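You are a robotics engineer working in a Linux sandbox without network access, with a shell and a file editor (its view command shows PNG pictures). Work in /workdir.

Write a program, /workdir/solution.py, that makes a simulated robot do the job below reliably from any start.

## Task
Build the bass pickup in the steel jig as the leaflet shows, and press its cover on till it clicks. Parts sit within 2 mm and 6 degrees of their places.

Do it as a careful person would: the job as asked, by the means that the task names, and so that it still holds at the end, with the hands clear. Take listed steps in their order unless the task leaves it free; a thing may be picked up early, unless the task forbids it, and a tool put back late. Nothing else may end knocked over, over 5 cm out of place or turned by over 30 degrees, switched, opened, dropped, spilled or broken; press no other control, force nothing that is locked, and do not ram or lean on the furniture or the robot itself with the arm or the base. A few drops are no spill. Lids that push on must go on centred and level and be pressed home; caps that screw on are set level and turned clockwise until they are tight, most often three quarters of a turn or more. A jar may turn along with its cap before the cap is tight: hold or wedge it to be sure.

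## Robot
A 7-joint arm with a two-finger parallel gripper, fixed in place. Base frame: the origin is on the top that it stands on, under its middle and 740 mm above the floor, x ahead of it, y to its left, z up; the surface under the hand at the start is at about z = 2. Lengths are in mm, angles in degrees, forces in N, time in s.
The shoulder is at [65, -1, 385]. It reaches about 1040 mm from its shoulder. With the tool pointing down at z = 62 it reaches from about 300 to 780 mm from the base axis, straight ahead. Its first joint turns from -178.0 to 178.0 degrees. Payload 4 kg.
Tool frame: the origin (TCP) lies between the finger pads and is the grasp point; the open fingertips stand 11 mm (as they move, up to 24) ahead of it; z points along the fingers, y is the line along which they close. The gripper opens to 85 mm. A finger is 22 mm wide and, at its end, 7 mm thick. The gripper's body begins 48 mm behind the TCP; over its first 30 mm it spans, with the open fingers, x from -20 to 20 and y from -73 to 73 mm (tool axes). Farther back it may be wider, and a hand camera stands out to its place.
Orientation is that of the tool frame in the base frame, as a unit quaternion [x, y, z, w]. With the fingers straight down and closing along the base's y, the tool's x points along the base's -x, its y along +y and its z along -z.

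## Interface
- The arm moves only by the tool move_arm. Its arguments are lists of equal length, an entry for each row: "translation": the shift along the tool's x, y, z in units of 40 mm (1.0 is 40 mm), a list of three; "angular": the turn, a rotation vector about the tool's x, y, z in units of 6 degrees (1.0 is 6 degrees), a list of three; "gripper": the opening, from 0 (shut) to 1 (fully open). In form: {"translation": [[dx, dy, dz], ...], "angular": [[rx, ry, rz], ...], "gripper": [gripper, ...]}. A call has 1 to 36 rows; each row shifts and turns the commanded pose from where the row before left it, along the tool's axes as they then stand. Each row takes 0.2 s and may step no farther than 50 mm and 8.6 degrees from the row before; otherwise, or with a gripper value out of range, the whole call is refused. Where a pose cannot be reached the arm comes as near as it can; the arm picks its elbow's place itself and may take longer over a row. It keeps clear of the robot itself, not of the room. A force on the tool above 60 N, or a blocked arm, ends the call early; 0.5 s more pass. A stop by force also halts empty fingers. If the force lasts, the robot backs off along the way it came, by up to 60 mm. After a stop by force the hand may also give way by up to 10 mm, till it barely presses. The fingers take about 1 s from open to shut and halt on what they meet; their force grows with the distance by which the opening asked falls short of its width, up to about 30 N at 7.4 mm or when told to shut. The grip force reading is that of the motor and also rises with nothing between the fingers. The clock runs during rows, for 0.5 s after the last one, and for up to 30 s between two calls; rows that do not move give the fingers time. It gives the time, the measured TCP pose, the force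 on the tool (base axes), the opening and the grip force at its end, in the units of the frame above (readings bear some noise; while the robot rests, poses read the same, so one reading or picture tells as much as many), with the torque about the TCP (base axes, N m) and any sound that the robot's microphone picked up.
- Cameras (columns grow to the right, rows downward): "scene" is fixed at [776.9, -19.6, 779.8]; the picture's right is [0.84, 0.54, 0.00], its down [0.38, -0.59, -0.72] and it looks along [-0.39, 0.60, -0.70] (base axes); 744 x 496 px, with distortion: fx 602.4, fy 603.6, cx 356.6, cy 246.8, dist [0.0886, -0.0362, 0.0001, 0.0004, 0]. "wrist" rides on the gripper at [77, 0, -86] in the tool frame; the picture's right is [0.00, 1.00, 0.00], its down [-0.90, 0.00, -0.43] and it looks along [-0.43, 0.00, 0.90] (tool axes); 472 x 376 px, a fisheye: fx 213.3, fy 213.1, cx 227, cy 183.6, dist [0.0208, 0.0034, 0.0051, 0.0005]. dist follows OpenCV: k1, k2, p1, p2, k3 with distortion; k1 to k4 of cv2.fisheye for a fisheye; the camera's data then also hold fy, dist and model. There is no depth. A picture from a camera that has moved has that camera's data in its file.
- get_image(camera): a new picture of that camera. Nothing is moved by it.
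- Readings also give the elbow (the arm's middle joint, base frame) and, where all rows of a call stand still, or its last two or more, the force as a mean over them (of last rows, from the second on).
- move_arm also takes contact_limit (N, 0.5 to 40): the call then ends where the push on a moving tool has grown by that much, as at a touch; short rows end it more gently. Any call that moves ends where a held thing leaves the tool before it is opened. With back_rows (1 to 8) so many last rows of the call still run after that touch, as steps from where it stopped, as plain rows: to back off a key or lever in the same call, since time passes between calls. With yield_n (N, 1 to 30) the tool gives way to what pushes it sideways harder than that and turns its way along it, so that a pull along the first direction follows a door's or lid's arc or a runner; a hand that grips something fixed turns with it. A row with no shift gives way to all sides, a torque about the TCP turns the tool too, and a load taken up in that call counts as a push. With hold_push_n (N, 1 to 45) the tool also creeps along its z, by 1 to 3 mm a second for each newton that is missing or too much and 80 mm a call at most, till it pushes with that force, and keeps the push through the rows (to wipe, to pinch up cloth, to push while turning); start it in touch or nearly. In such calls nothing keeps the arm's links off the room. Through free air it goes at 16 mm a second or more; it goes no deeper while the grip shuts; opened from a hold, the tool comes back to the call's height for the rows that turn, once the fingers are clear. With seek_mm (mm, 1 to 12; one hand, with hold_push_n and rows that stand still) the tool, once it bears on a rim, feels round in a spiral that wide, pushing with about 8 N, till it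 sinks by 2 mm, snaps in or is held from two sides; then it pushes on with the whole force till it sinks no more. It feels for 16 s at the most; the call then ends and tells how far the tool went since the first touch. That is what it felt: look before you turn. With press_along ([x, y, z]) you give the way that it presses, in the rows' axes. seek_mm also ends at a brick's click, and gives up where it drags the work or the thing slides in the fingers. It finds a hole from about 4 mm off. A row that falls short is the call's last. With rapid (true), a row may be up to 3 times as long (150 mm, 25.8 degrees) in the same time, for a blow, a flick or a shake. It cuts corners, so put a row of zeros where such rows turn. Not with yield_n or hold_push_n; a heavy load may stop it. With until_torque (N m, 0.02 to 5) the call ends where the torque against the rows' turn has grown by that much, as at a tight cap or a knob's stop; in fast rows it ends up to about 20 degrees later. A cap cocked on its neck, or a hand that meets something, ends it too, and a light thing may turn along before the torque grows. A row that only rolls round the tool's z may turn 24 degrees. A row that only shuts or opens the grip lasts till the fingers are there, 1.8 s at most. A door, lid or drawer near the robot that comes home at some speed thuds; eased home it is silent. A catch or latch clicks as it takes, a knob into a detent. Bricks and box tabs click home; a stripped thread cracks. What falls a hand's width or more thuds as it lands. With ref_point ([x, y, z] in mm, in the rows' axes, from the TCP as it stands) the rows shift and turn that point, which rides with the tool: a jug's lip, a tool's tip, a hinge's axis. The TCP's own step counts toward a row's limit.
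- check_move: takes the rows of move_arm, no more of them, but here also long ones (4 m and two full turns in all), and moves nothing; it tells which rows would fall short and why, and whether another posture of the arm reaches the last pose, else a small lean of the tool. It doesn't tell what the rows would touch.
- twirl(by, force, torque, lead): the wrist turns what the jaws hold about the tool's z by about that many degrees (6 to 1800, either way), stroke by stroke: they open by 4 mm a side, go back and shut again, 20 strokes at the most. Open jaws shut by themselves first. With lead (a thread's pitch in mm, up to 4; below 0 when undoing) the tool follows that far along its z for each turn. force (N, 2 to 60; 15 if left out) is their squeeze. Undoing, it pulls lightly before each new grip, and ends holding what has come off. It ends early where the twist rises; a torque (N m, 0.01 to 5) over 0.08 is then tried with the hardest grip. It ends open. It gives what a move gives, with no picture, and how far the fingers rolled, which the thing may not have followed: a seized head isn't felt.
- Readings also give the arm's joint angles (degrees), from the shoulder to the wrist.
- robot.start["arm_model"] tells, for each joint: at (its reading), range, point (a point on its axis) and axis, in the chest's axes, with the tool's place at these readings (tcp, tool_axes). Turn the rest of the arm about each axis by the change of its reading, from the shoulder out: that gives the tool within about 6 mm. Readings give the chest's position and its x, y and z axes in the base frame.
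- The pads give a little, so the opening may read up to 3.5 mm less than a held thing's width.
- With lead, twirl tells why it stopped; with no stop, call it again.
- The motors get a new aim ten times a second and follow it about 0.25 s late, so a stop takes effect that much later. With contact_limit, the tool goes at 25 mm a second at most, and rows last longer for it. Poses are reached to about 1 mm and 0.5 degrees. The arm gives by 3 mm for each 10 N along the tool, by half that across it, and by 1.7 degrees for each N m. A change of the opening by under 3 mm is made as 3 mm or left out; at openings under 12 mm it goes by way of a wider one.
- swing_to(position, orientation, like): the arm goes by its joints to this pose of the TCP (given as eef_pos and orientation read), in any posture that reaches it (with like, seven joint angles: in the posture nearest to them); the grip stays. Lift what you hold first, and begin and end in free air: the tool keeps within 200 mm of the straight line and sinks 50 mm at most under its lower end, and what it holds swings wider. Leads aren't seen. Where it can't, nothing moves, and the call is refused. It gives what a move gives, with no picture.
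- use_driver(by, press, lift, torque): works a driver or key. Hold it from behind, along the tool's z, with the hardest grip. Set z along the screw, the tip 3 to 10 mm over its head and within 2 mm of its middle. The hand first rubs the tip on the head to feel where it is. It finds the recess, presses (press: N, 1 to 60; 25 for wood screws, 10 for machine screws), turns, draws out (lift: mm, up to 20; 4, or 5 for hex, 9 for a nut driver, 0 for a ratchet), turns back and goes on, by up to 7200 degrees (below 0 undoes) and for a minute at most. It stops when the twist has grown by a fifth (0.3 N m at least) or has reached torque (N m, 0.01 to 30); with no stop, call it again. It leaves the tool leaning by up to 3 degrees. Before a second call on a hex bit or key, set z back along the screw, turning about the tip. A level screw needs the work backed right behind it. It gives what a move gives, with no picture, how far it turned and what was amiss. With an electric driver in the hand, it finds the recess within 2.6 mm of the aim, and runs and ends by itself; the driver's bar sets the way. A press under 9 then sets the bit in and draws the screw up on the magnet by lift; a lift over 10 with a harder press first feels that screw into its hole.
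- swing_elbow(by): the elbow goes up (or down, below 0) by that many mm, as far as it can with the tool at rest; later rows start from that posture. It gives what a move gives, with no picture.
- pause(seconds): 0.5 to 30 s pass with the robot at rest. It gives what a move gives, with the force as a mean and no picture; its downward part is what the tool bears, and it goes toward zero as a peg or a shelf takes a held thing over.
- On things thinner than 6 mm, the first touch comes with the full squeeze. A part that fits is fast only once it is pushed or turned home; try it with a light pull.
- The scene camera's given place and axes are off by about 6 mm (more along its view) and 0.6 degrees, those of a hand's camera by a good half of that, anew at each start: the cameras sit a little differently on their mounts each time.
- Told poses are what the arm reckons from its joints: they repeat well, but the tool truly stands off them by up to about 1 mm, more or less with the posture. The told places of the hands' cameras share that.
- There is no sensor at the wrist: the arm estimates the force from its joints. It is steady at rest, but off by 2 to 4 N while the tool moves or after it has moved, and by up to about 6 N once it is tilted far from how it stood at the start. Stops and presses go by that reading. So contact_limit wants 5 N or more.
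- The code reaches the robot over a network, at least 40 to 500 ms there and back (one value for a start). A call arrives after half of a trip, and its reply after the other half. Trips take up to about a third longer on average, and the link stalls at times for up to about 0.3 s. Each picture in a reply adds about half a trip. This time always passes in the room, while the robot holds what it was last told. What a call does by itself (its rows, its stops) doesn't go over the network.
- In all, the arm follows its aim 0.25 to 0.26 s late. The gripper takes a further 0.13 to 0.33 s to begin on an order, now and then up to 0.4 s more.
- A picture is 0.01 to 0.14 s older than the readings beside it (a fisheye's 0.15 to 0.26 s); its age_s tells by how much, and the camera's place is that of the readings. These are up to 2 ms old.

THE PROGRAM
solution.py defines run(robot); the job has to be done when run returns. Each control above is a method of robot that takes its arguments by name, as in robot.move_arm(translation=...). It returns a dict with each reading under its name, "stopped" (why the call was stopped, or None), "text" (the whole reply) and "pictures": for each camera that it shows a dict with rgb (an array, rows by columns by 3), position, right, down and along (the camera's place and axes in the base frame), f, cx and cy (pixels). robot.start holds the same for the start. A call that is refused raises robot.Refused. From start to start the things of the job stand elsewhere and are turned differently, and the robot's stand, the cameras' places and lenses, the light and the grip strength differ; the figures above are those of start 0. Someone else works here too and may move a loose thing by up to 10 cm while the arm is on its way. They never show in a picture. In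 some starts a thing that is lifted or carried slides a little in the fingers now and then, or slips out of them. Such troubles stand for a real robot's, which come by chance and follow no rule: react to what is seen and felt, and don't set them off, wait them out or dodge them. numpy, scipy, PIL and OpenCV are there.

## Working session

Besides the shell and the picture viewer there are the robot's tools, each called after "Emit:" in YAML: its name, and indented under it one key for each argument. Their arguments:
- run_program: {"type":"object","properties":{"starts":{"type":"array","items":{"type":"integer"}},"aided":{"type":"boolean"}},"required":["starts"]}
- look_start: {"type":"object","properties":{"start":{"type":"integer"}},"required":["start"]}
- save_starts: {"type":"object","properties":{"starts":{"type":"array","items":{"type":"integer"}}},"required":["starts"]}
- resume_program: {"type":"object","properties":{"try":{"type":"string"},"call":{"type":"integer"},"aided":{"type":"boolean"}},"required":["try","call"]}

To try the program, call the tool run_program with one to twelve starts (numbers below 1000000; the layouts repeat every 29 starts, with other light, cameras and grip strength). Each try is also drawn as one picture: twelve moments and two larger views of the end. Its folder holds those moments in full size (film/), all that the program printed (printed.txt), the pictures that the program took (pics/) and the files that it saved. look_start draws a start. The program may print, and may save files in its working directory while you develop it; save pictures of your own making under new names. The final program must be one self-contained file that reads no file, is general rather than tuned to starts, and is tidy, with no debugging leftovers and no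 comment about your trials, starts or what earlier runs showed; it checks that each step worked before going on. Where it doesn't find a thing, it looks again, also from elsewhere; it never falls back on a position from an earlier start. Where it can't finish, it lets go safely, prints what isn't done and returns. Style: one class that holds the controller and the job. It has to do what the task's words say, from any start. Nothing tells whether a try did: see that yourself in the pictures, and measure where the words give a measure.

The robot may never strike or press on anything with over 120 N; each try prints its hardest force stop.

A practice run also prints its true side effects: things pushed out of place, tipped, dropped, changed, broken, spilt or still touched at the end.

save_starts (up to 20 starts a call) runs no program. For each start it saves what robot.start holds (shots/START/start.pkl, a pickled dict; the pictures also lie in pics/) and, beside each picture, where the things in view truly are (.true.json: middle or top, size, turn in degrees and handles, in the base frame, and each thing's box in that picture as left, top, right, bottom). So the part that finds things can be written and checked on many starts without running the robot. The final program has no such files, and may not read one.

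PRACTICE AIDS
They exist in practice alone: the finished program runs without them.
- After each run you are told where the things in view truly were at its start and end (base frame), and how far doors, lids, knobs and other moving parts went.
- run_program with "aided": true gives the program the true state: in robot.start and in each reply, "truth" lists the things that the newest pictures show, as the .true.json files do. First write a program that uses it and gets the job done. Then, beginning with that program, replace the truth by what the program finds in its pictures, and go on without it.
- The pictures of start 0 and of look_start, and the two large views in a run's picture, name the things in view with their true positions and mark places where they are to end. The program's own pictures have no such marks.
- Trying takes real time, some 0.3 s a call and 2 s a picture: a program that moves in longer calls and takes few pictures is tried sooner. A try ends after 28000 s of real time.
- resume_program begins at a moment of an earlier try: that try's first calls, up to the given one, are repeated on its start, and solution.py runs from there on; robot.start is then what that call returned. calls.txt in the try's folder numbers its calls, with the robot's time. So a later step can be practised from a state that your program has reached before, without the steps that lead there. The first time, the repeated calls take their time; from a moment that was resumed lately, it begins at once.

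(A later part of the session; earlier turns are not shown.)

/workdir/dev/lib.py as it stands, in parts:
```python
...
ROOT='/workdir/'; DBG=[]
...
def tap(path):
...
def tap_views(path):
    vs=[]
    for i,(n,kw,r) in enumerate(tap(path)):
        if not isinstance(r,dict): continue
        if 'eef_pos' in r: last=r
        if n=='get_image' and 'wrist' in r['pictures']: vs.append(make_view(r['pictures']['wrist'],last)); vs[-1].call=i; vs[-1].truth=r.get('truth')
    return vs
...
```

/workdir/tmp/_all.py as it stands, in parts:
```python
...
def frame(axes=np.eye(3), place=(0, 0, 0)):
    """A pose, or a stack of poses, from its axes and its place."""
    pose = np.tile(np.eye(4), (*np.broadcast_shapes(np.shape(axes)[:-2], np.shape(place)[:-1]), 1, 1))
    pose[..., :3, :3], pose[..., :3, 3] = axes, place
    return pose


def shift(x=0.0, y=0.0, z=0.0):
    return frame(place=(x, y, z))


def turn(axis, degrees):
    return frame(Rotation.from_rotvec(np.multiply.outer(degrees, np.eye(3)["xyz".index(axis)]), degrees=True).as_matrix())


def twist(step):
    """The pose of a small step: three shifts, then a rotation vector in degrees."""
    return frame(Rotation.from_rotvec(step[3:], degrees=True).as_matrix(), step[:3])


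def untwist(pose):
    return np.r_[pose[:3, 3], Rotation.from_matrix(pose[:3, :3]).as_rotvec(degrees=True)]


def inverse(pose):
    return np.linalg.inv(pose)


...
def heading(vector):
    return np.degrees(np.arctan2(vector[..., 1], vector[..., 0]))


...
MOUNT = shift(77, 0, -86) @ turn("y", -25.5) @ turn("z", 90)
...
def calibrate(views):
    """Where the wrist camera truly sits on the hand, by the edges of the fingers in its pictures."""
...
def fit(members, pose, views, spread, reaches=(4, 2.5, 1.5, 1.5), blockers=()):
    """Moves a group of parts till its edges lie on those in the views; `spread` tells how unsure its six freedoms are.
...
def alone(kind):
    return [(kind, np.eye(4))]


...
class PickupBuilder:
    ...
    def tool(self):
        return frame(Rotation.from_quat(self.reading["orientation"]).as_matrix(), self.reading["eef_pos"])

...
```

View /workdir/runs/010_start44/film.png

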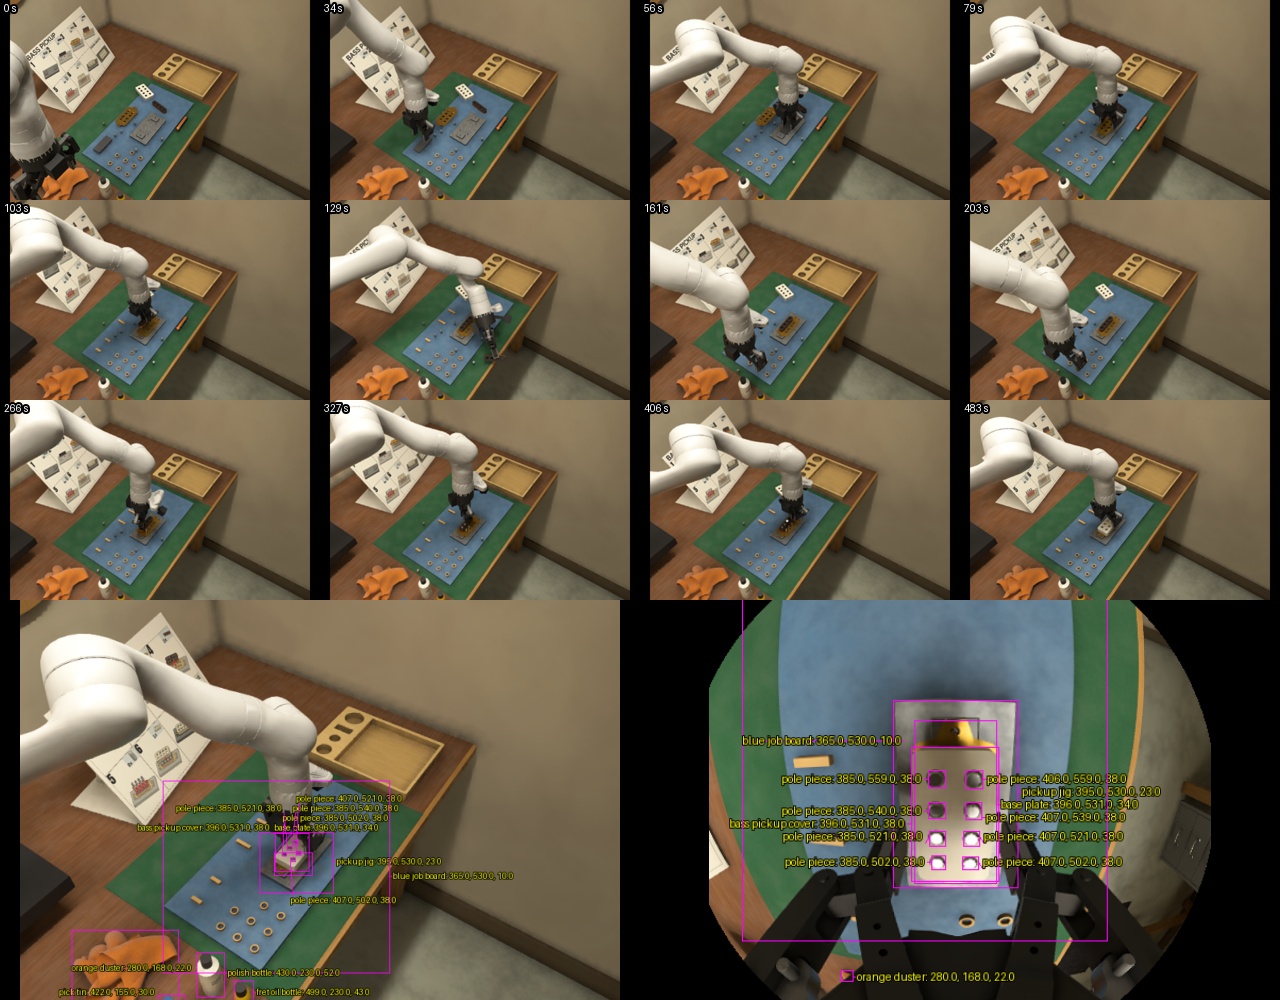

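```bash
cd /workdir/runs/010_start44 && ls; cat printed.txt; grep -v '^  move' dbg.txt | cut -c1-200 | head -150
```

```text
calls.txt
dbg.txt
film
film.png
pics
printed.txt
solution.py
tap.pkl
rej jig 0.43 0.17 [282.45 684.15   9.55]
rej plate 0.41 0.48 [260.18 689.09  22.82]
rej cover 0.41 0.23 [ 47.3  441.07  23.97]
rej magnet 0.66 0.4 [369.06 652.36  14.13]
rej coil 0.51 0.47 [380.93 807.8   -2.47]
rej lying pole 0.5 0.48 [413.41 184.67   5.55]
rej lying pole 0.47 0.48 [ 44.14 504.2    4.45]
rej lying pole 0.47 0.43 [444.12 202.79   5.49]
rej pole 0.47 0.38 [412.65 190.73  10.9 ]
rej pole 0.41 0.43 [412.5  188.87  10.7 ]
rej lying pole 0.34 0.51 [414.51 202.32   5.46]
rej lying pole 0.44 0.35 [414.44 191.93   5.51]
rej pole 0.45 0.31 [445.15 211.82  10.65]
rej pole 0.44 0.31 [449.19 194.    10.82]
rej pole 0.43 0.3 [445.38 207.55  10.69]
rej pole 0.36 0.32 [413.81 202.43  10.76]
rej lying pole 0.32 0.18 [216.63 717.95   5.71]
rej lying pole 0.2 0.18 [216.91 724.17   5.43]
rej lying pole 0.09 0.35 [368.82 323.66  13.58]
rej lying pole 0.06 0.35 [364.12 320.86  13.61]
rej pole 0.03 0.55 [445.95 322.01  18.42]
rej lying pole 0.05 0.35 [454.2  317.39  13.39]
rej lying pole 0.05 0.36 [445.84 316.89  13.79]
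rej lying pole 0.05 0.33 [365.3  356.75  13.7 ]
rej lying pole 0.03 0.39 [453.52 396.46  13.25]
rej pole 0.02 0.53 [446.08 361.33  17.9 ]
survey [('jig', array([394.58, 529.33,  14.85]), np.float64(0.74)), ('plate', array([281.79, 529.53,  17.91]), np.float64(0.63)), ('cover', array([261.01, 689.37,  17.94]), np.float64(0.71)), ('magnet
 jig 0.76 [ 0.25  0.01  1.49 -1.71 -0.01 -0.13]
STEP magnet 1 31.7
 sighted magnet 0.92 [-0.77 -0.68  0.63  0.05 -0.95 -0.44]
 grasp [  0.62   0.   -22.02  -0.    -5.    -0.  ] 45.0 5
 hold 0.63 [-0.52  0.04 -0.86 -0.04 -0.2   0.04]
 jig 0.74 [-0.08 -0.23 -0.04  0.    0.    0.17]
 hold 0.69 [-0.82 -0.16 -0.77  0.05  2.26 -0.39]
 jig 0.71 [ 0.11  0.01  0.06  0.   -0.01  0.14]
 seat magnet drop 0.0 [-0.54 -0.66  1.72 -0.08 -0.19 -0.13]
 hold 0.75 [ 1.11  0.05 -0.21  0.05 -2.94  0.27]
 jig 0.83 [-0.07 -0.01 -0.02 -0.   -0.   -0.09]
 seated 0.83 [ 1.45 -0.42 -0.07  0.    0.01 -0.22]
STEP plate 1 58.5
 sighted plate 0.87 [ 0.2  -0.88  1.46 -1.04 -0.77 -0.22]
 grasp [  0.02   0.   -19.25   0.    -0.     0.  ] 65.0 12
 hold 0.76 [-1.02  0.02 -1.33 -0.06 -0.5  -0.23]
 jig 0.79 [-0.73 -0.01  0.08 -0.   -0.   -0.13]
 hold 0.76 [ 0.12  0.    0.29 -0.28  0.62  0.11]
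 jig 0.78 [-0.52  0.17  0.05 -0.    0.   -0.  ]
 seat plate drop 0.0 [ 0.95 -0.57 -0.97  0.12 -0.29  0.07]
 hold 0.76 [-0.02 -0.01 -0.04  0.13  0.16 -0.  ]
 jig 0.64 [ 0.15  0.08 -0.1  -0.01  0.01  0.06]
 seated 0.78 [ 1.11 -0.45 -0.17 -0.01  0.   -0.05]
STEP coil 2 84.5
 sighted coil 0.76 [-0.88 -0.25  0.62 -0.04 -0.84 -0.19]
 grasp [   1.39    0.    -22.94   15.69    0.   -179.32] 33.8 10
 hold 0.53 [ 0.21  0.03 -0.04  0.14 -1.93 -0.  ]
 jig 0.7 [-0.44 -0.08 -0.11 -0.01  0.01 -0.11]
 hold 0.56 [-0.5  -0.16 -0.5   0.4   0.3  -0.26]
 jig 0.65 [ 1.43  0.1  -0.1   0.    0.01 -0.02]
 seat coil drop 0.0 [-0.33  0.51  2.33 -0.01  0.09 -0.02]
 hold 0.62 [ 0.08 -0.08 -0.07  0.14  0.36 -0.22]
 jig 0.64 [-0.32 -0.08 -0.05 -0.02 -0.    0.09]
 seated 0.82 [-1.19  0.2  -0.04 -0.   -0.01  0.09]
STEP coil 1 116.7
 sighted lying coil 0.74 [-0.41 -0.02  0.08  0.02  0.04 -0.26]
 grasp [ -2.98 -28.8    0.   -89.    15.69 -15.69] 26.0 6
 park [549.91 478.86  34.64] (array([-23.85, -38.99,   0.  ]), np.float64(37.75425859800251)) 0.0
STEP coil 1 134.7
 sighted coil 0.1 [ 0.99  0.06 -0.09 -0.04 -0.28  3.14]
rej jig 0.43 0.32 [ 39.12 489.26  20.81]
rej jig 0.43 0.12 [267.63 693.06  16.26]
rej cover 0.4 0.23 [ 49.05 440.95  24.94]
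rej coil 0.51 0.42 [273.73 791.37  29.55]
rej lying pole 0.49 0.5 [441.38 200.36   5.64]
rej lying pole 0.5 0.47 [413.38 179.34   5.69]
rej lying pole 0.46 0.49 [448.74 180.18   5.76]
rej lying pole 0.44 0.51 [445.92 180.31   5.64]
rej lying pole 0.44 0.48 [413.27 178.61   5.58]
rej pole 0.47 0.43 [412.83 186.5   11.02]
rej lying pole 0.47 0.41 [413.61 181.95   5.77]
rej pole 0.46 0.42 [442.4  201.27  10.93]
rej pole 0.44 0.43 [446.31 186.2   11.08]
rej pole 0.45 0.41 [441.38 211.61  10.83]
rej lying pole 0.48 0.32 [442.71 193.6    5.62]
rej pole 0.38 0.37 [410.08 194.2   10.96]
rej lying pole 0.38 0.32 [414.39 197.11   5.61]
rej pole 0.31 0.32 [414.99 209.27  10.75]
rej lying pole 0.12 0.24 [217.85 722.01   5.26]
rej pole 0.05 0.46 [366.71 323.67  17.87]
rej lying pole 0.05 0.45 [450.37 361.    13.8 ]
rej lying pole 0.05 0.35 [452.09 314.81  13.51]
rej lying pole 0.04 0.46 [448.04 321.38  13.95]
rej lying pole 0.05 0.31 [366.17 324.58  13.66]
rej lying pole 0.05 0.34 [454.63 362.21  13.53]
rej lying pole 0.04 0.42 [453.12 322.74  13.7 ]
rej pole 0.03 0.54 [445.64 322.42  18.36]
rej pole 0.02 0.56 [446.43 361.15  17.67]
rej lying pole 0.03 0.38 [446.8  354.81  13.66]
survey [('jig', array([394.88, 529.38,  15.48]), np.float64(0.65)), ('cover', array([261.53, 689.74,  17.72]), np.float64(0.76)), ('coil', array([373.15, 804.34,  12.66]), np.float64(0.24)), ('pole', 
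STEP coil 1 149.7
rej jig 0.44 0.32 [ 38.38 487.2   19.87]
rej jig 0.43 0.14 [270.71 689.19   8.3 ]
rej cover 0.41 0.22 [ 49.03 439.95  14.61]
rej lying pole 0.49 0.5 [413.42 179.56   5.74]
rej lying pole 0.47 0.51 [440.71 200.1    5.63]
rej lying pole 0.47 0.5 [445.83 180.39   5.75]
rej lying pole 0.45 0.5 [ 43.03 514.47   4.88]
rej lying pole 0.42 0.5 [440.74 200.13   5.73]
rej pole 0.46 0.44 [441.94 201.09  10.9 ]
rej lying pole 0.47 0.41 [413.66 181.19   5.82]
rej pole 0.47 0.41 [412.91 186.    11.06]
rej pole 0.44 0.4 [446.35 186.38  11.1 ]
rej pole 0.44 0.36 [441.45 211.04  10.8 ]
rej pole 0.4 0.38 [414.8  197.47  10.99]
rej lying pole 0.47 0.29 [447.38 192.86   5.65]
rej lying pole 0.37 0.32 [413.78 195.36   5.69]
rej pole 0.28 0.3 [415.06 208.25  10.85]
rej lying pole 0.12 0.25 [214.01 715.17   5.49]
rej lying pole 0.07 0.4 [447.87 314.75  13.5 ]
rej lying pole 0.12 0.22 [209.94 704.58   5.84]
rej lying pole 0.07 0.38 [368.74 323.02  13.51]
rej pole 0.1 0.26 [311.35 678.45  19.  ]
rej lying pole 0.11 0.22 [207.68 698.92   5.58]
rej pole 0.03 0.56 [446.67 361.12  17.57]
rej lying pole 0.04 0.41 [453.59 322.57  13.7 ]
rej lying pole 0.05 0.32 [365.11 322.19  13.54]
rej lying pole 0.04 0.37 [447.53 354.48  13.71]
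rej pole 0.01 0.53 [368.68 321.86  17.82]
survey [('jig', array([395.03, 529.41,  15.73]), np.float64(0.65)), ('cover', array([261.14, 689.44,  17.27]), np.float64(0.74)), ('coil', array([328.49, 804.76,  10.95]), np.float64(0.23)), ('pole', 
STEP coil 1 170.8
rej jig 0.43 0.31 [ 37.72 488.4   19.97]
rej jig 0.43 0.14 [269.75 688.54   7.44]
rej cover 0.4 0.23 [ 48.51 440.63  24.72]
rej lying pole 0.5 0.52 [413.58 179.02   5.4 ]
rej lying pole 0.48 0.48 [446.01 181.27   5.51]
rej lying pole 0.47 0.48 [446.16 180.36   5.43]
rej pole 0.44 0.43 [446.63 185.19  10.79]
rej lying pole 0.41 0.45 [444.34 203.32   5.36]
rej pole 0.46 0.39 [442.16 200.87  10.83]
rej pole 0.46 0.38 [413.   186.28  10.8 ]
rej lying pole 0.42 0.39 [415.2  187.65   5.36]
rej pole 0.38 0.41 [412.72 183.24  10.58]
rej pole 0.42 0.34 [449.12 194.6   10.76]
rej pole 0.37 0.35 [410.7  194.25  10.71]
rej lying pole 0.47 0.24 [446.95 194.66   5.39]
rej pole 0.32 0.31 [439.53 212.16  10.62]
rej lying pole 0.35 0.27 [413.66 194.72   5.36]
rej lying pole 0.12 0.26 [214.18 716.01   4.97]
rej lying pole 0.11 0.25 [211.96 710.24   5.1 ]
rej lying pole 0.11 0.23 [208.51 701.26   5.14]
rej lying pole 0.06 0.44 [451.38 359.75  13.12]
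rej lying pole 0.12 0.22 [206.81 696.88   5.12]
```

```bash
cd /workdir/runs/010_start44 && grep -v '^  move' dbg.txt | grep -v '^rej' | cut -c1-130 | tail -n +42 | head -120
```

```text
survey [('jig', array([394.88, 529.38,  15.48]), np.float64(0.65)), ('cover', array([261.53, 689.74,  17.72]), np.float64(0.76)), 
STEP coil 1 149.7
survey [('jig', array([395.03, 529.41,  15.73]), np.float64(0.65)), ('cover', array([261.14, 689.44,  17.27]), np.float64(0.74)), 
STEP coil 1 170.8
survey [('jig', array([394.94, 529.2 ,  14.84]), np.float64(0.67)), ('cover', array([261.26, 689.63,  17.42]), np.float64(0.76)), 
STEP coil 1 191.3
survey [('jig', array([394.89, 529.54,  15.78]), np.float64(0.67)), ('cover', array([261.49, 689.85,  17.72]), np.float64(0.77)), 
STEP pole 8 213.0
 sighted pole 0.56 [-0.02  0.61 -0.01  1.42  0.43 -0.  ]
 grasp [ -0.71  -1.24 -27.64  -5.24   9.07  59.84] 22.5 8
 hold 0.0 [ 0. -0.  0.  0.  0.  0.]
 jig 0.75 [-0.49  0.89 -0.08 -0.   -0.04  0.1 ]
 hold 0.0 [-0.  0.  0. -0. -0.  0.]
 jig 0.73 [ 0.23  0.32  0.14 -0.01 -0.04 -0.2 ]
 seat pole drop 4.840852510214506 [-0.59  0.09  4.22  0.27  0.1   0.54]
 hold 0.0 [ 0. -0.  0.  0.  0.  0.]
 jig 0.72 [-0.15 -0.62 -0.09 -0.   -0.04  0.14]
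 seated 0.58 [ 1.55  0.09 -0.01  0.01 -0.01  0.  ]
STEP pole 7 252.5
 sighted pole 0.63 [ 0.16  0.02 -0.02 -0.31 -0.66 -0.  ]
 grasp [  0.    0.  -26.1   0.   -0.  135. ] 22.5 11
 hold 0.0 [ 0.  0.  0. -0. -0. -0.]
 jig 0.71 [ 0.06 -0.57 -0.06  0.01 -0.08 -0.28]
 hold 0.0 [-0.  0.  0.  0. -0. -0.]
 jig 0.7 [-0.1   0.61 -0.14 -0.03 -0.03 -0.19]
 seat pole drop 4.86779580977701 [ 0.03 -0.04  5.14 -0.14  0.02 -0.15]
 hold 0.0 [-0.  0.  0. -0.  0.  0.]
 jig 0.72 [-0.48 -0.31 -0.16 -0.   -0.09  0.68]
 seated 0.62 [ 0.26 -1.28 -0.01  0.    0.01  0.  ]
STEP pole 6 275.5
 sighted pole 0.61 [-0.13 -0.31 -0.15  2.73 -0.25 -0.  ]
 grasp [ -0.18   0.68 -26.96   4.58  -3.52 104.92] 22.5 14
 hold 0.0 [-0.  0.  0. -0. -0.  0.]
 jig 0.68 [ 0.57 -0.21  0.16 -0.01 -0.03  0.08]
 hold 0.0 [ 0.  0.  0. -0.  0. -0.]
 jig 0.68 [-0.12  0.05  0.05  0.05 -0.02 -0.5 ]
 seat pole drop 7.255876325411459 [ 0.81 -0.58  7.02  0.22  0.38  0.28]
 hold 0.0 [0. 0. 0. 0. 0. 0.]
 jig 0.67 [-0.11  0.16 -0.04 -0.05  0.01  0.15]
 seated 0.57 [ 0.75 -1.02 -0.02  0.01  0.01  0.  ]
STEP pole 5 301.3
 sighted pole 0.64 [-0.45 -0.12 -0.09  2.15 -0.89  0.  ]
 grasp [  0.    0.  -26.1  -0.   -0.   90. ] 22.5 14
 hold 0.0 [ 0.  0. -0. -0. -0. -0.]
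 jig 0.67 [-0.02 -0.12  0.17 -0.09 -0.01  0.31]
 hold 0.0 [-0.  0. -0. -0. -0.  0.]
 jig 0.62 [ 0.33 -0.33  0.55 -0.05 -0.08  0.  ]
 seat pole drop 8.864563967324688 [ 0.24  0.05  9.02 -0.22  0.17  0.02]
 hold 0.0 [-0.  0.  0. -0. -0. -0.]
 jig 0.62 [-0.    0.03 -0.27 -0.07  0.06 -0.29]
 seated 0.43 [ 0.23 -1.01 -0.02  0.    0.   -0.  ]
STEP pole 4 327.0
 sighted pole 0.66 [ 0.01  0.73 -0.05  2.12  1.68 -0.  ]
 grasp [ -0.    0.  -26.1  -0.   -0.  105. ] 22.5 9
 hold 0.0 [ 0.  0.  0. -0. -0. -0.]
 jig 0.75 [ 0.09  0.02 -0.23  0.    0.04 -0.02]
 hold 0.0 [ 0.  0.  0.  0. -0. -0.]
 jig 0.75 [-0.12  0.23 -0.23 -0.02  0.04 -0.01]
 seat pole drop 4.813870687228888 [-0.76  0.25  5.11 -0.06 -0.08 -0.  ]
 hold 0.0 [-0. -0.  0.  0. -0.  0.]
 jig 0.71 [-0.07  0.3  -0.1   0.    0.03 -0.  ]
 seated 0.56 [-0.45 -0.2  -0.01 -0.   -0.01  0.  ]
STEP pole 3 351.7
 sighted pole 0.63 [ 0.09  0.5  -0.01  0.17 -1.92 -0.  ]
 grasp [  0.37   1.38 -27.64   6.54  -8.53  74.8 ] 22.5 17
 hold 0.24 [-0.22  0.78  0.3   0.82  0.23 -0.  ]
 jig 0.68 [ 0.29 -0.51  0.28 -0.11 -0.01  0.24]
 hold 0.31 [-0.21  0.75  0.29  0.79  0.22 -0.  ]
 jig 0.69 [ 0.11  0.3   0.02 -0.06  0.01 -0.01]
 seat pole drop 6.592770872436293 [-0.41  0.11 12.67  0.07  0.1  -0.1 ]
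 hold 0.36 [ 0.06  0.25  0.09  0.25 -0.07  0.  ]
 jig 0.66 [-0.42  0.05  0.23 -0.06  0.02 -0.01]
 seated 0.42 [ 0.21 -0.33 -0.01  0.    0.   -0.  ]
STEP pole 2 381.5
 sighted pole 0.6 [-0.61  0.39 -0.04  1.94 -0.21  0.  ]
 grasp [ -0.35  -0.61 -26.96  -2.62   4.53  59.96] 22.5 11
 hold 0.0 [ 0.  0.  0. -0.  0.  0.]
 jig 0.76 [ 0.04 -0.3  -0.21  0.    0.03 -0.13]
 hold 0.0 [ 0.  0.  0. -0.  0.  0.]
 jig 0.81 [-0.05 -0.27 -0.28 -0.    0.03 -0.03]
 seat pole drop 4.790836296780706 [-0.09 -0.67  4.32 -0.01 -0.01 -0.17]
 hold 0.0 [ 0.  0.  0. -0.  0.  0.]
 jig 0.75 [-0.04  0.48 -0.13  0.01  0.02 -0.12]
 seated 0.6 [ 0.2  -1.37 -0.03  0.01 -0.01 -0.  ]
STEP pole 1 411.8
 sighted pole 0.59 [-0.61 -0.03 -0.09  0.24  0.78 -0.  ]
 grasp [ -0.    0.  -26.1  -0.   -0.   90. ] 22.5 14
 hold 0.0 [ 0.  0. -0. -0. -0. -0.]
 jig 0.64 [ 0.19 -0.73  0.04  0.   -0.01  0.33]
 hold 0.0 [-0.  0.  0.  0. -0. -0.]
 jig 0.6 [ 0.    0.55  0.1  -0.02 -0.   -0.02]
 seat pole drop 8.837951428276956 [ 0.65 -0.35  8.6   0.09  0.2  -0.  ]
 hold 0.0 [ 0.  0.  0.  0. -0.  0.]
 jig 0.58 [-0.05 -0.21 -0.09 -0.01  0.   -0.07]
 seated 0.44 [ 0.23 -1.51 -0.03  0.    0.   -0.  ]
STEP cover 1 439.8
 sighted cover 0.92 [-0.45  0.06  0.49  0.24  0.41 -0.01]
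 grasp [ -0.45   0.   -21.91   0.     5.    -0.  ] 61.6 21
 hold 0.56 [-0.56 -0.08  1.69 -1.18 -0.57 -0.57]
 jig 0.79 [ 0.34  0.15  0.22 -0.01 -0.03 -0.02]
 hold 0.75 [-0.3   0.07 -0.52  0.38  0.93  0.51]
 jig 0.75 [-0.25 -0.28  0.06 -0.01 -0.01  0.07]
 seat cover drop 0.0 [ 0.27 -0.9  12.72  0.03  0.04  0.19]
 hold 0.72 [ 0.    0.   -0.01  0.13 -0.04  0.  ]
 pressed [ 1.65  0.03 -5.22 -0.32 -0.65  0.09]
 jig 0.39 [ 0.18 -0.26  0.33  0.01 -0.03  0.03]
 seated 0.62 [ 1.37  0.28 -0.2   0.01  0.05 -0.26]
```

```bash
cd /workdir/runs/010_start44 && grep -v '^rej' dbg.txt | cut -c1-330 | sed -n '12,40p'; echo ...; grep -v '^rej' dbg.txt | cut -c1-330 | tail -22
```

```text
  move 6 [292.86 366.24  87.6 ] [-0.12 -0.63 -1.71  0.04  0.04  0.3 ] [ 47  49 -20 103  31  38   1] 33.9 45.2 [-1.0, 0.3, -1.3] None []
 sighted magnet 0.92 [-0.77 -0.68  0.63  0.05 -0.95 -0.44]
 grasp [  0.62   0.   -22.02  -0.    -5.    -0.  ] 45.0 5
  move 4 [294.2  365.13  54.29] [ 0.58 -0.9   0.11  0.28 -0.1   0.02] [ 47  53 -18 103  33  33   0] 35.8 45.2 [-0.3, -1.8, -0.6] None []
  move 1 [294.2  365.13  54.29] [ 0.29  0.6   0.17  0.28 -0.1   0.02] [ 47  53 -18 103  33  33   0] 36.6 45.2 [-0.2, -2.0, 0.0] None []
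  move 1 [294.2  365.13  54.29] [-0.1  -0.3   0.29 -0.12  0.15  0.04] [ 48  53 -17 104  34  32   0] 37.5 45.2 [0.5, -1.8, -0.3] None []
  move 1 [294.2  365.13  54.29] [-0.32 -0.28 -0.89 -0.12  0.15  0.04] [ 48  52 -17 104  34  32   0] 38.4 45.2 [0.1, -1.6, -1.0] None []
  move 1 [294.2  365.13  54.29] [ 0.16  0.09  0.88 -0.14 -0.33 -0.36] [ 48  53 -17 103  34  33   0] 39.2 45.2 [-0.4, -0.2, -0.8] None []
  move 5 [294.39 365.13  43.29] [ 0.34  1.21 -0.33  0.13  0.23  0.11] [ 48  54 -17 104  34  31   0] 40.9 45.2 [-0.6, -2.1, -1.4] None []
  move 1 [295.6 365.5  43.6] [-0.2  -0.1   0.02  0.    0.   -0.  ] [ 48  54 -17 104  34  31   0] 42.8 31.9 [-0.8, -2.0, -1.1] None []
  move 5 [295.5 365.3  68.6] [-0.26 -0.29 -0.68  0.    0.    0.  ] [ 46  51 -19 104  33  34   1] 44.5 31.9 [-0.3, -2.6, -1.4] None []
  move 11 [394.56 530.08  67.37] [ 0.33 -0.36  0.14 -0.27 -0.16  0.05] [ 50  69 -23  56  27  63  16] 47.3 31.9 [-1.4, -2.3, -1.3] None []
 hold 0.63 [-0.52  0.04 -0.86 -0.04 -0.2   0.04]
 jig 0.74 [-0.08 -0.23 -0.04  0.    0.    0.17]
  move 1 [394.86 530.62  57.19] [-0.62  0.44  0.04 -0.13 -0.13  0.17] [ 50  70 -22  55  27  63  16] 48.4 31.9 [-0.3, -1.1, -2.2] None []
  move 1 [394.86 530.62  57.19] [-0.2   0.14  0.21  0.25  0.28 -0.25] [ 49  70 -23  55  27  63  17] 49.3 31.9 [0.1, -2.2, -2.0] None []
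 hold 0.69 [-0.82 -0.16 -0.77  0.05  2.26 -0.39]
 jig 0.71 [ 0.11  0.01  0.06  0.   -0.01  0.14]
  move 1 [394.67 530.6   56.58] [ 0.09 -0.86 -0.42  0.09  0.03  0.13] [ 48  69 -23  59  27  59  16] 50.4 31.9 [-0.1, -2.0, -0.9] None []
  move 1 [394.67 530.6   56.58] [ 0.19  0.84 -0.03  0.09  0.03  0.13] [ 48  69 -23  58  27  59  17] 51.2 31.9 [0.3, -0.8, -1.2] None []
  move 1 [394.67 530.6   56.58] [ 0.24 -0.86  0.67  0.08  0.03 -0.36] [ 48  69 -23  58  27  59  17] 52.1 31.9 [0.0, -1.0, -1.8] None []
  move 1 [394.67 530.6   56.58] [-0.12  0.63 -0.31 -0.23 -0.46  0.14] [ 49  69 -23  58  27  59  16] 52.9 31.9 [-0.4, -1.5, -0.9] None []
  move 8 [394.67 530.63  47.58] [-0.79  0.62 -3.18 -0.07  0.19  0.13] [ 48  69 -23  59  27  58  16] 55.4 31.9 [-0.6, -2.4, -1.2] stopped in row 8: the force on the tool changed by as much as was asked; the commanded pose now lies on the row's line, as far along as the tool got []
 seat magnet drop 0.0 [-0.54 -0.66  1.72 -0.08 -0.19 -0.13]
 hold 0.75 [ 1.11  0.05 -0.21  0.05 -2.94  0.27]
  move 1 [395.3 530.   50.8] [ 1.2  -0.59 -0.16  0.    0.    0.  ] [ 48  69 -23  59  27  58  16] 56.8 38.0 [-0.7, -1.0, -0.8] None []
  move 5 [394.59 531.2   90.9 ] [-0.74  0.3  -0.77  0.    0.   -0.  ] [ 48  65 -24  59  26  61  17] 58.5 38.0 [0.0, -0.6, -2.1] None []
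 jig 0.83 [-0.07 -0.01 -0.02 -0.   -0.   -0.09]
 seated 0.83 [ 1.45 -0.42 -0.07  0.    0.01 -0.22]
...
  move 14 [396.35 528.19  91.27] [-0.33 -1.24  0.47  0.01  0.19 -0.04] [ 42  63 -28  69  28  49  16] 458.1 48.4 [0.1, -0.2, 0.4] None []
 hold 0.56 [-0.56 -0.08  1.69 -1.18 -0.57 -0.57]
 jig 0.79 [ 0.34  0.15  0.22 -0.01 -0.03 -0.02]
  move 1 [396.3  529.36  78.81] [-0.16  0.29 -0.02 -0.32  0.34  0.54] [ 42  64 -28  68  28  50  17] 459.2 48.4 [0.5, -1.0, 0.2] None []
  move 1 [396.3  529.36  78.81] [-0.02  0.28 -0.51  0.37 -0.32 -0.31] [ 41  65 -29  66  28  51  18] 460.1 48.4 [-0.4, -0.8, -1.1] None []
  move 1 [396.3  529.36  78.81] [-0.22 -0.68  0.82 -0.06  0.09  0.15] [ 42  65 -29  67  28  50  17] 460.9 48.4 [-0.4, -1.1, -0.5] None []
  move 1 [396.3  529.36  78.81] [ 0.85  0.6  -0.14 -0.06  0.09  0.15] [ 42  65 -29  67  28  51  17] 461.8 48.4 [-0.6, -0.7, -1.8] None []
 hold 0.75 [-0.3   0.07 -0.52  0.38  0.93  0.51]
 jig 0.75 [-0.25 -0.28  0.06 -0.01 -0.01  0.07]
  move 1 [396.49 529.06  77.89] [-0.66 -0.19 -0.07  0.3  -0.13 -0.25] [ 41  64 -29  68  28  49  17] 462.9 48.4 [-0.4, -0.8, -0.8] None []
  move 1 [396.49 529.06  77.89] [-0.36 -0.39 -0.04 -0.29  0.13  0.12] [ 41  64 -28  69  28  48  16] 463.8 48.4 [0.4, -0.3, -0.6] None []
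  move 1 [396.49 529.06  77.89] [-0.05 -0.09 -0.11 -0.21  0.04  0.12] [ 41  64 -28  69  28  48  16] 464.6 48.4 [0.2, 0.0, -0.8] None []
  move 17 [396.16 529.24  57.89] [  1.61   0.71 -14.14   0.05  -0.04  -0.19] [ 41  65 -28  68  28  48  17] 467.3 48.4 [-0.1, -1.4, 0.2] stopped in row 10: the force on the tool changed by as much as was asked; the commanded pose now lies on the row's line, as far along as the tool got []
 seat cover drop 0.0 [ 0.27 -0.9  12.72  0.03  0.04  0.19]
 hold 0.72 [ 0.    0.   -0.01  0.13 -0.04  0.  ]
  move 36 [396.32 529.36  54.32] [  3.14   0.04 -11.63   0.22   0.24  -0.29] [ 41  66 -28  68  28  48  17] 475.4 48.4 [-2.0, -4.2, 18.8] None []
  move 14 [395.94 529.35  47.41] [ 2.04 -0.23 -6.62 -0.31  0.65 -0.13] [ 42  66 -27  69  29  45  16] 479.1 48.7 [-3.3, -4.7, 28.6] None []
 pressed [ 1.65  0.03 -5.22 -0.32 -0.65  0.09]
  move 1 [395.9 530.7  54.2] [-0.06  0.21  0.49 -0.16 -0.01 -0.09] [ 42  66 -27  69  29  45  16] 481.1 54.8 [0.6, -0.3, 0.7] None []
  move 5 [396.88 530.71  93.69] [-6.61 -0.34 18.27  0.55 -0.89  0.28] [ 41  64 -28  69  28  48  17] 482.7 54.8 [0.4, -1.1, -0.6] None []
 jig 0.39 [ 0.18 -0.26  0.33  0.01 -0.03  0.03]
 seated 0.62 [ 1.37  0.28 -0.2   0.01  0.05 -0.26]
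```

```bash
cd /workdir/dev && cat > t4.py <<'E'
from lib import *
np.set_printoptions(precision=2,suppress=True,linewidth=200)
T=tap(ROOT+'runs/010_start44/tap.pkl')
keys=set()
for i,(n,kw,r) in enumerate(T):
    if isinstance(r,dict):
        new=set(r)-keys
        if new: print(i,n,new); keys|=new
import collections
lines=collections.Counter()
for i,(n,kw,r) in enumerate(T):
    for l in r.get('text','').split('\n'):
        k=l.split(':')[0]
        if k not in ('clock','eef_pos','orientation','wrist_force','moment','grip_width','grasp_force','joint angles','elbow','chest position','chest axes'): lines[l[:150]]+=1; 
        if 'ound' in l or 'click' in l: print(i,l[:200])
for l,c in lines.most_common(30): print(c,l)
print(T[-3][2]['text'])
# settling between the move's reading and the picture's
for i,(n,kw,r) in enumerate(T[:120]):
    if 'eef_pos' in r: last=r
    if n=='get_image':
        p=r['pictures']['wrist']; R=Rotation.from_quat(last['orientation']).as_matrix()
        ax=np.array([p['right'],p['down'],p['along']]).T
        print(i,R.T@(np.array(p['position'])-last['eef_pos']),Rotation.from_matrix(MOUNT[:3,:3].T@R.T@ax).as_rotvec(degrees=True),p.get('age_s'))
E
python t4.py
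```

```text
0 start {'chest position', 'pictures', 'text', 'truth', 'chest axes', 'moment', 'stopped', 'eef_pos', 'orientation', 'grasp_force', 'arm_model', 'clock', 'joint angles', 'elbow', 'grip_width', 'wrist_force'}
1 move_arm {"joints allow a turn about the tool's z of"}
2 get_image {'taken'}
25 move_arm {'mean force'}
36 move_arm {'stopped in row 8'}
84 move_arm {'stopped in row 13'}
97 move_arm {'heard'}
285 move_arm {'stopped in row 9'}
361 move_arm {'stopped in row 10'}
94 taken
34 joints allow a turn about the tool's z of: [230.0, -170.0]
21 joints allow a turn about the tool's z of: [200.0, -200.0]
19 joints allow a turn about the tool's z of: [150.0, -270.0]
17 joints allow a turn about the tool's z of: [220.0, -220.0]
16 joints allow a turn about the tool's z of: [250.0, -180.0]
12 joints allow a turn about the tool's z of: [240.0, -190.0]
12 joints allow a turn about the tool's z of: [240.0, -170.0]
12 joints allow a turn about the tool's z of: [250.0, -140.0]
10 joints allow a turn about the tool's z of: [170.0, -250.0]
10 joints allow a turn about the tool's z of: [210.0, -210.0]
9 joints allow a turn about the tool's z of: [260.0, -200.0]
9 joints allow a turn about the tool's z of: [100.0, -270.0]
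9 joints allow a turn about the tool's z of: [270.0, -170.0]
9 joints allow a turn about the tool's z of: [280.0, -190.0]
9 joints allow a turn about the tool's z of: [260.0, -100.0]
9 joints allow a turn about the tool's z of: [240.0, -180.0]
8 joints allow a turn about the tool's z of: [190.0, -210.0]
8 joints allow a turn about the tool's z of: [220.0, -240.0]
7 joints allow a turn about the tool's z of: [210.0, -230.0]
5 joints allow a turn about the tool's z of: [290.0, -180.0]
5 joints allow a turn about the tool's z of: [270.0, -200.0]
5 joints allow a turn about the tool's z of: [210.0, -160.0]
5 joints allow a turn about the tool's z of: [230.0, -150.0]
3 joints allow a turn about the tool's z of: [150.0, -230.0]
3 joints allow a turn about the tool's z of: [190.0, -170.0]
2 joints allow a turn about the tool's z of: [200.0, -170.0]
1 joints allow a turn about the tool's z of: [250.0, -160.0]
1 mean force: [-0.71, -2.06, -1.22]
1 stopped in row 8: the force on the tool changed by as much as was asked; the commanded pose now lies on the row's line, as far along as the tool got
clock: 481.1
eef_pos: [396.1, 530.7, 53.7]
orientation: [0.704, 0.708, 0.033, -0.047]
wrist_force: [0.6, -0.3, 0.7]
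mean force: [0.52, -0.62, 0.85]
moment: [-0.03, 0.04, 0.12]
grip_width: 54.8
grasp_force: 0.1
joint angles: [42.2, 66.6, -27.7, 69.8, 29.1, 45.3, 16.9]
elbow: [348.9, 254.1, 555.0]
joints allow a turn about the tool's z of: [240.0, -180.0]
chest position: [-0.1, -0.1, 385.0]
chest axes: [[1.0, 0.0, 0.0], [0.0, 1.0, 0.0], [0.0, 0.0, 1.0]]
2 [ 76.48   0.11 -84.63] [ 0.07  0.07 -0.13] 0.186
4 [ 77.09   0.34 -85.5 ] [ 0.15 -0.18 -0.14] 0.189
6 [ 76.6   -0.04 -85.11] [ 0.08  0.03 -0.05] 0.191
8 [ 76.89   0.2  -84.71] [ 0.1  -0.04 -0.11] 0.194
10 [ 76.47   0.46 -85.2 ] [ 0.13  0.03 -0.01] 0.18
12 [ 76.79  -0.51 -85.4 ] [ 0.17 -0.05 -0.17] 0.193
14 [ 77.05   0.08 -85.25] [ 0.    0.05 -0.03] 0.167
16 [ 76.25   0.69 -85.45] [ 0.17 -0.13  0.05] 0.189
18 [ 76.84   0.89 -85.5 ] [ 0.06 -0.01  0.04] 0.169
28 [ 76.55   0.53 -84.93] [0.16 0.11 0.03] 0.177
31 [ 76.86   0.29 -85.21] [ 0.03  0.05 -0.09] 0.183
37 [ 77.02   0.59 -85.17] [ 0.02 -0.05  0.02] 0.181
40 [ 76.65   0.49 -84.66] [ 0.05 -0.04 -0.  ] 0.167
42 [ 77.09   0.15 -85.55] [ 0.13 -0.01 -0.11] 0.193
50 [ 76.54   0.7  -85.48] [ 0.11 -0.08 -0.03] 0.176
54 [ 76.47   0.81 -85.11] [ 0.01 -0.1  -0.05] 0.188
60 [ 76.44   0.21 -85.05] [ 0.11 -0.05 -0.1 ] 0.175
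63 [ 76.54   0.81 -85.25] [ 0.12 -0.05 -0.08] 0.198
65 [ 77.17   0.49 -84.92] [-0.02 -0.01 -0.05] 0.173
75 [ 76.9    0.67 -85.06] [ 0.03 -0.06  0.05] 0.198
79 [ 76.14   0.49 -84.92] [-0.02 -0.04 -0.05] 0.197
85 [ 76.09   0.51 -85.1 ] [ 0.12 -0.05 -0.02] 0.198
88 [ 76.37   0.51 -85.45] [ 0.14 -0.07  0.  ] 0.18
90 [ 75.61   0.79 -85.6 ] [ 0.04 -0.02 -0.1 ] 0.182
100 [ 77.48   1.68 -84.91] [ 0.02 -0.05 -0.05] 0.176
102 [ 76.88   0.59 -84.97] [-0.01 -0.09 -0.04] 0.168
104 [ 76.66   0.41 -85.22] [ 0.08 -0.01 -0.13] 0.178
106 [ 75.94  -0.18 -84.92] [ 0.15  0.18 -0.04] 0.187
108 [ 76.5   -0.16 -85.31] [ 0.15 -0.1  -0.19] 0.166
110 [ 76.18   0.32 -85.21] [0.11 0.12 0.06] 0.166
112 [ 76.03   0.87 -85.25] [ 0.12 -0.11 -0.11] 0.172
114 [ 75.98   1.06 -85.07] [-0.07 -0.05 -0.02] 0.198
116 [ 76.2    0.9  -85.24] [ 0.18 -0.1  -0.06] 0.187
118 [ 76.04  -0.03 -84.52] [-0.02 -0.01 -0.07] 0.176
```

```bash
cd /workdir/dev && cat > t5.py <<'E'
from lib import *
np.set_printoptions(precision=2,suppress=True,linewidth=200)
T=tap(ROOT+'runs/010_start44/tap.pkl')
print(T[97][2]['heard'], T[97][2]['text'][-300:])
def pose(r): return frame(Rotation.from_quat(r['orientation']).as_matrix(),r['eef_pos'])
cmd=pose(T[0][2]); 
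vs=tap_views(ROOT+'runs/010_start44/tap.pkl'); m=calibrate(vs[:6]); V={v.call:v for v in vs}
jig=shift(394.9,529.5,16)@turn('z',90)
rows=[]
for i,(n,kw,r) in enumerate(T):
    if n=='move_arm':
        for t,a in zip(kw['translation'],kw['angular']): cmd=cmd@twist(np.r_[np.array(t)*40,np.array(a)*6])
        if r['stopped']: cmd=pose(r)
        last=r
        if i<100: print(i,len(kw['gripper']),'meas-cmd',pose(r)[:3,3]-cmd[:3,3],untwist(inverse(cmd)@pose(r))[3:], r['stopped'] and 'STOP')
    if n=='get_image':
        v=V[i]; v.mount=m
        if np.linalg.norm(v.tool[:2,3]-jig[:2,3])<50 and v.tool[2,3]<130:
            p,s=fit(alone('jig'),jig,[v],(2,2,.1,.05,.05,2),(4,3,2,1.5,1.5))
            camtool=np.array(v.lens['position'])-v.tool[:3,:3]@[76.55,0.45,-85.15]
            d=p[:3,3]-jig[:3,3]
            rows.append([i,s,*d[:2],*(d+camtool-v.tool[:3,3])[:2],*(d+cmd[:3,3]-v.tool[:3,3])[:2],heading(v.tool[:,0])])
rows=np.array(rows); print(rows)
print(np.diff(rows,axis=0)[np.diff(rows[:,0])<8].std(0))
E
python t5.py
```

```text
thud 08, 0.22]
grip_width: 19.1
grasp_force: 0.0
joint angles: [65.9, 82.3, 8.5, 45.1, 41.5, 65.3, -48.9]
elbow: [234.9, 379.0, 440.0]
joints allow a turn about the tool's z of: [150.0, -230.0]
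chest position: [-0.1, -0.1, 385.0]
chest axes: [[1.0, 0.0, 0.0], [0.0, 1.0, 0.0], [0.0, 0.0, 1.0]]
heard: thud
1 13 meas-cmd [-0.04  0.74  0.6 ] [ 0.32 -0.17 -0.  ] None
3 5 meas-cmd [-0.54 -0.12  0.39] [ 0.07 -0.24 -0.08] None
5 5 meas-cmd [-0.06  0.13  0.17] [ 0.24 -0.25 -0.17] None
7 5 meas-cmd [-0.39  0.32  0.26] [ 0.15 -0.33 -0.25] None
9 5 meas-cmd [-1.29 -0.12 -0.54] [ 0.24 -0.25 -0.01] None
11 5 meas-cmd [-0.15  0.14 -0.46] [ 0.07 -0.25  0.32] None
13 12 meas-cmd [-0.64  1.11  0.86] [-0.   -0.21  0.18] None
15 14 meas-cmd [-0.58  0.3  -0.33] [-0.11 -0.   -0.17] None
17 6 meas-cmd [-0.87  0.03  1.1 ] [-0.09  0.07  0.14] None
19 4 meas-cmd [-1.7   0.64  0.92] [ 0.19 -0.03  0.16] None
20 1 meas-cmd [-1.1   0.91  0.73] [ 0.47 -0.13  0.18] None
21 1 meas-cmd [-1.4   0.79  0.45] [0.35 0.02 0.23] None
22 1 meas-cmd [-1.69  0.56  1.36] [0.23 0.16 0.27] None
23 1 meas-cmd [-1.59  0.63  0.48] [ 0.09 -0.17 -0.09] None
24 5 meas-cmd [-0.4   0.97  0.79] [0.21 0.06 0.02] None
25 1 meas-cmd [-0.5   0.77  0.79] [0.21 0.06 0.02] None
26 5 meas-cmd [-0.71  0.55  1.49] [0.21 0.06 0.02] None
27 11 meas-cmd [-0.96  0.8   1.14] [-0.05 -0.1   0.07] None
29 1 meas-cmd [-0.51  0.16  1.15] [-0.19 -0.23  0.25] None
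30 1 meas-cmd [-0.37 -0.05  0.96] [ 0.06  0.05 -0.  ] None
32 1 meas-cmd [-1.23  0.04  1.38] [0.16 0.08 0.13] None
33 1 meas-cmd [-0.4   0.24  1.39] [0.25 0.11 0.26] None
34 1 meas-cmd [-1.27  0.44  0.71] [ 0.33  0.15 -0.1 ] None
35 1 meas-cmd [-0.63  0.34  1.03] [ 0.1  -0.31  0.03] None
36 8 meas-cmd [0. 0. 0.] [0. 0. 0.] STOP
38 1 meas-cmd [-0.6  1.2  0.1] [-0.  0.  0.] None
39 5 meas-cmd [-0.29  0.5   0.9 ] [ 0.  0. -0.] None
41 4 meas-cmd [-0.61 -0.27 -0.01] [ 0.1   0.07 -0.09] None
43 4 meas-cmd [-0.44  0.41  0.28] [ 0.35  0.11 -0.39] None
44 1 meas-cmd [-0.5  -0.06  0.36] [-0.13 -0.09 -0.22] None
45 1 meas-cmd [-0.36 -0.23  0.55] [ 0.11 -0.06 -0.03] None
46 5 meas-cmd [-0.83 -0.11  0.13] [ 0.04  0.14 -0.34] None
47 1 meas-cmd [-0.23  0.49  0.73] [ 0.04  0.14 -0.1 ] None
48 5 meas-cmd [-0.52 -0.37  1.13] [ 0.12  0.22 -0.1 ] None
49 4 meas-cmd [-1.09 -0.39 -0.01] [-0.15  0.23 -0.16] None
51 1 meas-cmd [-0.32  0.06  0.3 ] [-0.07  0.01 -0.04] None
52 1 meas-cmd [-0.56 -0.12  0.3 ] [-0.07 -0.29  0.07] None
53 1 meas-cmd [-0.61 -0.3   0.21] [ 0.16 -0.03 -0.38] None
55 1 meas-cmd [-0.18  0.07  0.54] [0.12 0.1  0.04] None
56 1 meas-cmd [-0.06  0.35  1.07] [-0.08  0.07 -0.28] None
57 1 meas-cmd [-0.93  0.03  1.  ] [-0.28  0.04 -0.11] None
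58 1 meas-cmd [-0.61  0.31  0.84] [-0.   -0.32  0.06] None
59 10 meas-cmd [-0.    1.09  1.37] [ 0.12 -0.03 -0.02] None
61 1 meas-cmd [-0.    0.49  1.07] [ 0.12 -0.03 -0.02] None
62 4 meas-cmd [-0.1   0.41  0.77] [ 0.12 -0.03 -0.02] None
64 14 meas-cmd [-1.45  0.57  1.18] [-0.01  0.07 -0.31] None
66 3 meas-cmd [-1.12  0.33  0.33] [ 0.11  0.16 -0.2 ] None
67 1 meas-cmd [-0.92  0.12 -0.63] [ 0.23  0.25 -0.09] None
68 1 meas-cmd [-1.22  0.31  0.41] [-0.02  0.03 -0.13] None
69 1 meas-cmd [-1.52  0.1   1.06] [ 0.1   0.12 -0.02] None
70 1 meas-cmd [-0.72  0.5   0.3 ] [0.22 0.21 0.09] None
71 6 meas-cmd [-0.94 -0.18  0.84] [ 0.12 -0.03 -0.4 ] None
72 1 meas-cmd [-0.94 -0.08  1.34] [ 0.12 -0.03 -0.4 ] None
73 5 meas-cmd [-1.04  0.29  0.84] [ 0.12 -0.03 -0.4 ] None
74 14 meas-cmd [-0.75 -0.47  1.32] [ 0.21 -0.11 -0.29] None
76 1 meas-cmd [-1.13  0.01  0.25] [-0.01  0.   -0.23] None
77 1 meas-cmd [-0.77 -0.4   0.39] [-0.15  0.2  -0.17] None
78 1 meas-cmd [-0.71 -0.1   0.63] [0.09 0.14 0.01] None
80 1 meas-cmd [-0.28 -0.38  0.56] [ 0.04  0.31 -0.14] None
81 1 meas-cmd [-0.95  0.64  0.19] [ 0.14  0.   -0.27] None
82 1 meas-cmd [-0.22  0.36  1.01] [ 0.17 -0.23 -0.41] None
83 1 meas-cmd [-0.89 -0.03  0.34] [ 0.29 -0.12  0.04] None
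84 13 meas-cmd [0. 0. 0.] [-0.  0.  0.] STOP
86 1 meas-cmd [ 0.   0.  -0.1] [-0.  0.  0.] None
87 5 meas-cmd [-0.33 -0.4   0.  ] [0. 0. 0.] None
89 5 meas-cmd [-0.53  0.36 -0.07] [-0.13  0.15  0.02] None
91 4 meas-cmd [-0.51  0.21  0.13] [-0.41  0.05 -0.18] None
92 6 meas-cmd [-0.09  0.8   0.21] [-0.31  0.04 -0.16] None
93 1 meas-cmd [0.01 0.9  0.71] [-0.31  0.04 -0.16] None
94 5 meas-cmd [-0.24  0.18  1.01] [-0.29  0.03 -0.32] None
95 15 meas-cmd [0.49 0.61 0.08] [0.2  0.3  0.26] None
96 10 meas-cmd [0.52 0.86 0.74] [0.12 0.16 0.22] None
97 1 meas-cmd [0.42 0.76 0.54] [0.12 0.16 0.22] None
98 4 meas-cmd [-0.41  1.    1.04] [0.12 0.16 0.22] None
99 7 meas-cmd [-0.77  1.47  0.67] [-0.15  0.14 -0.08] None
[[ 14.     0.75  -0.81  -0.1   -0.31   0.18  -0.16  -1.21   3.49]
 [ 16.     0.85  -0.21   0.24  -0.22   0.18   0.37  -0.06 103.55]
 [ 28.     0.72  -0.06  -0.46   0.21  -0.26   0.89  -1.26  89.84]
 [ 31.     0.71  -0.07  -0.15  -0.08   0.2    0.3   -0.1   90.36]
 [ 37.     0.74   0.09   0.06   0.13   0.57   0.09   0.06  90.37]
 [ 40.     0.81  -0.03  -0.1   -0.07   0.04   0.26  -0.6   90.39]
 [ 50.     0.74   0.07   0.04   0.18   0.2    1.16   0.43  90.15]
 [ 54.     0.69  -0.11  -1.21   0.07  -1.26   0.49  -0.91  90.65]
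 [ 60.     0.64  -0.09   0.07  -0.36   0.13  -0.08  -1.03  90.23]
 [ 63.     0.8   -0.23   0.25   0.08   0.43  -0.13  -0.16  90.21]
 [ 75.     0.81  -0.08  -0.14  -0.     0.27   0.67   0.32  89.84]
 [ 79.     0.85  -0.2    0.    -0.21  -0.4    0.51   0.1   89.75]
 [ 85.     0.87   0.33   0.05   0.3   -0.18   0.33   0.05  90.03]
 [ 88.     0.83  -0.17   0.15  -0.24   0.16   0.16   0.55  90.  ]
 [160.     0.83  -1.05  -0.23  -0.74   0.19  -1.     1.26  -0.22]
 [165.     0.77  -1.33   0.03  -1.14   0.42  -1.39   1.25  -0.18]
 [171.     0.79  -0.82  -0.28  -0.    -0.08  -0.09   0.81   0.28]
 [174.     0.85  -0.87  -0.09  -0.08   0.31   0.15   0.74   0.22]
 [183.     0.79  -0.48   0.26   0.18   0.91  -0.28   1.38  14.88]
 [188.     0.78  -1.05   0.04  -0.6    0.08  -0.86   0.11  14.88]
 [192.     0.68  -1.03   0.12  -0.36   0.41  -0.36   0.82  14.4 ]
 [195.     0.76  -1.18  -0.27  -0.39   0.26   0.27   1.08  14.41]
 [207.     0.63  -0.07   0.72   0.13   0.76   0.57   1.01  60.24]
 [209.     0.73  -1.04   0.29  -1.46   0.54  -0.4    0.46  60.77]
 [215.     0.72  -1.22   0.02  -0.97   0.12   0.04   0.05  60.27]
 [218.     0.61  -0.08   0.1    0.13   0.24   1.24   0.13  60.28]
 [230.     0.88   0.     0.08   0.49   0.4    1.55   0.87  59.87]
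 [235.     0.85   0.21   0.1    0.54   0.45   1.05   0.64  60.37]
 [239.     0.81  -0.02  -0.05   0.21   0.25   0.73   0.27  60.39]
 [242.     0.84   0.11   0.18   0.46   0.26   1.22   0.42  60.37]
 [252.     0.78   0.09  -0.66  -0.3   -0.98   0.81  -0.26  89.92]
 [256.     0.77  -0.09  -0.66   0.25  -0.58   1.77  -0.22  89.94]
 [260.     0.72   0.1   -0.64   0.22  -0.32   0.87   0.19  89.92]
 [263.     0.84  -0.38  -1.06  -0.02  -1.18   0.87  -0.18  89.91]
 [275.     0.7   -0.03   0.03  -0.03  -0.1    1.41   0.95 120.14]
 [280.     0.74  -0.58  -1.43  -0.71  -1.4    1.15  -1.14 120.11]
 [286.     0.71  -0.07  -1.36  -0.2   -1.47  -0.07  -1.36 120.11]
 [289.     0.69  -0.3   -0.26  -0.48  -0.32  -0.38  -0.27 120.1 ]
 [301.     0.83   0.01  -0.27   0.5   -0.55   1.5   -0.62  90.21]
 [306.     0.78   0.36  -0.78   0.6   -0.9    0.85  -0.69  90.21]
 [312.     0.71  -0.21  -1.32  -0.06  -1.39   0.66  -1.33  89.7 ]
 [315.     0.8   -0.13  -1.14   0.47  -0.64   0.51  -0.6   89.69]
 [326.     0.63   0.48  -0.42   0.78  -0.29   1.59   0.12  59.67]
 [331.     0.69  -0.02  -0.11   0.17   0.19   1.01  -0.62  60.16]
 [337.     0.62   0.26   0.19   0.5    0.1    1.7   -0.2   60.14]
 [340.     0.7    0.24  -0.85   0.59  -0.47   1.39  -0.62  60.14]
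 [352.     0.83   0.2    0.41   0.29   0.31   1.27  -0.01  90.04]
 [357.     0.76   0.21   0.33   0.03   0.24   0.86  -0.55  90.36]
 [362.     0.76  -0.14   0.21   0.     0.27  -0.14   0.21  90.25]
 [367.     0.77   0.41   0.66   0.54   0.49   0.82   2.41  90.  ]]
[ 1.26  0.06  0.41  0.51  0.52  0.58  0.62  0.78 16.22]
```

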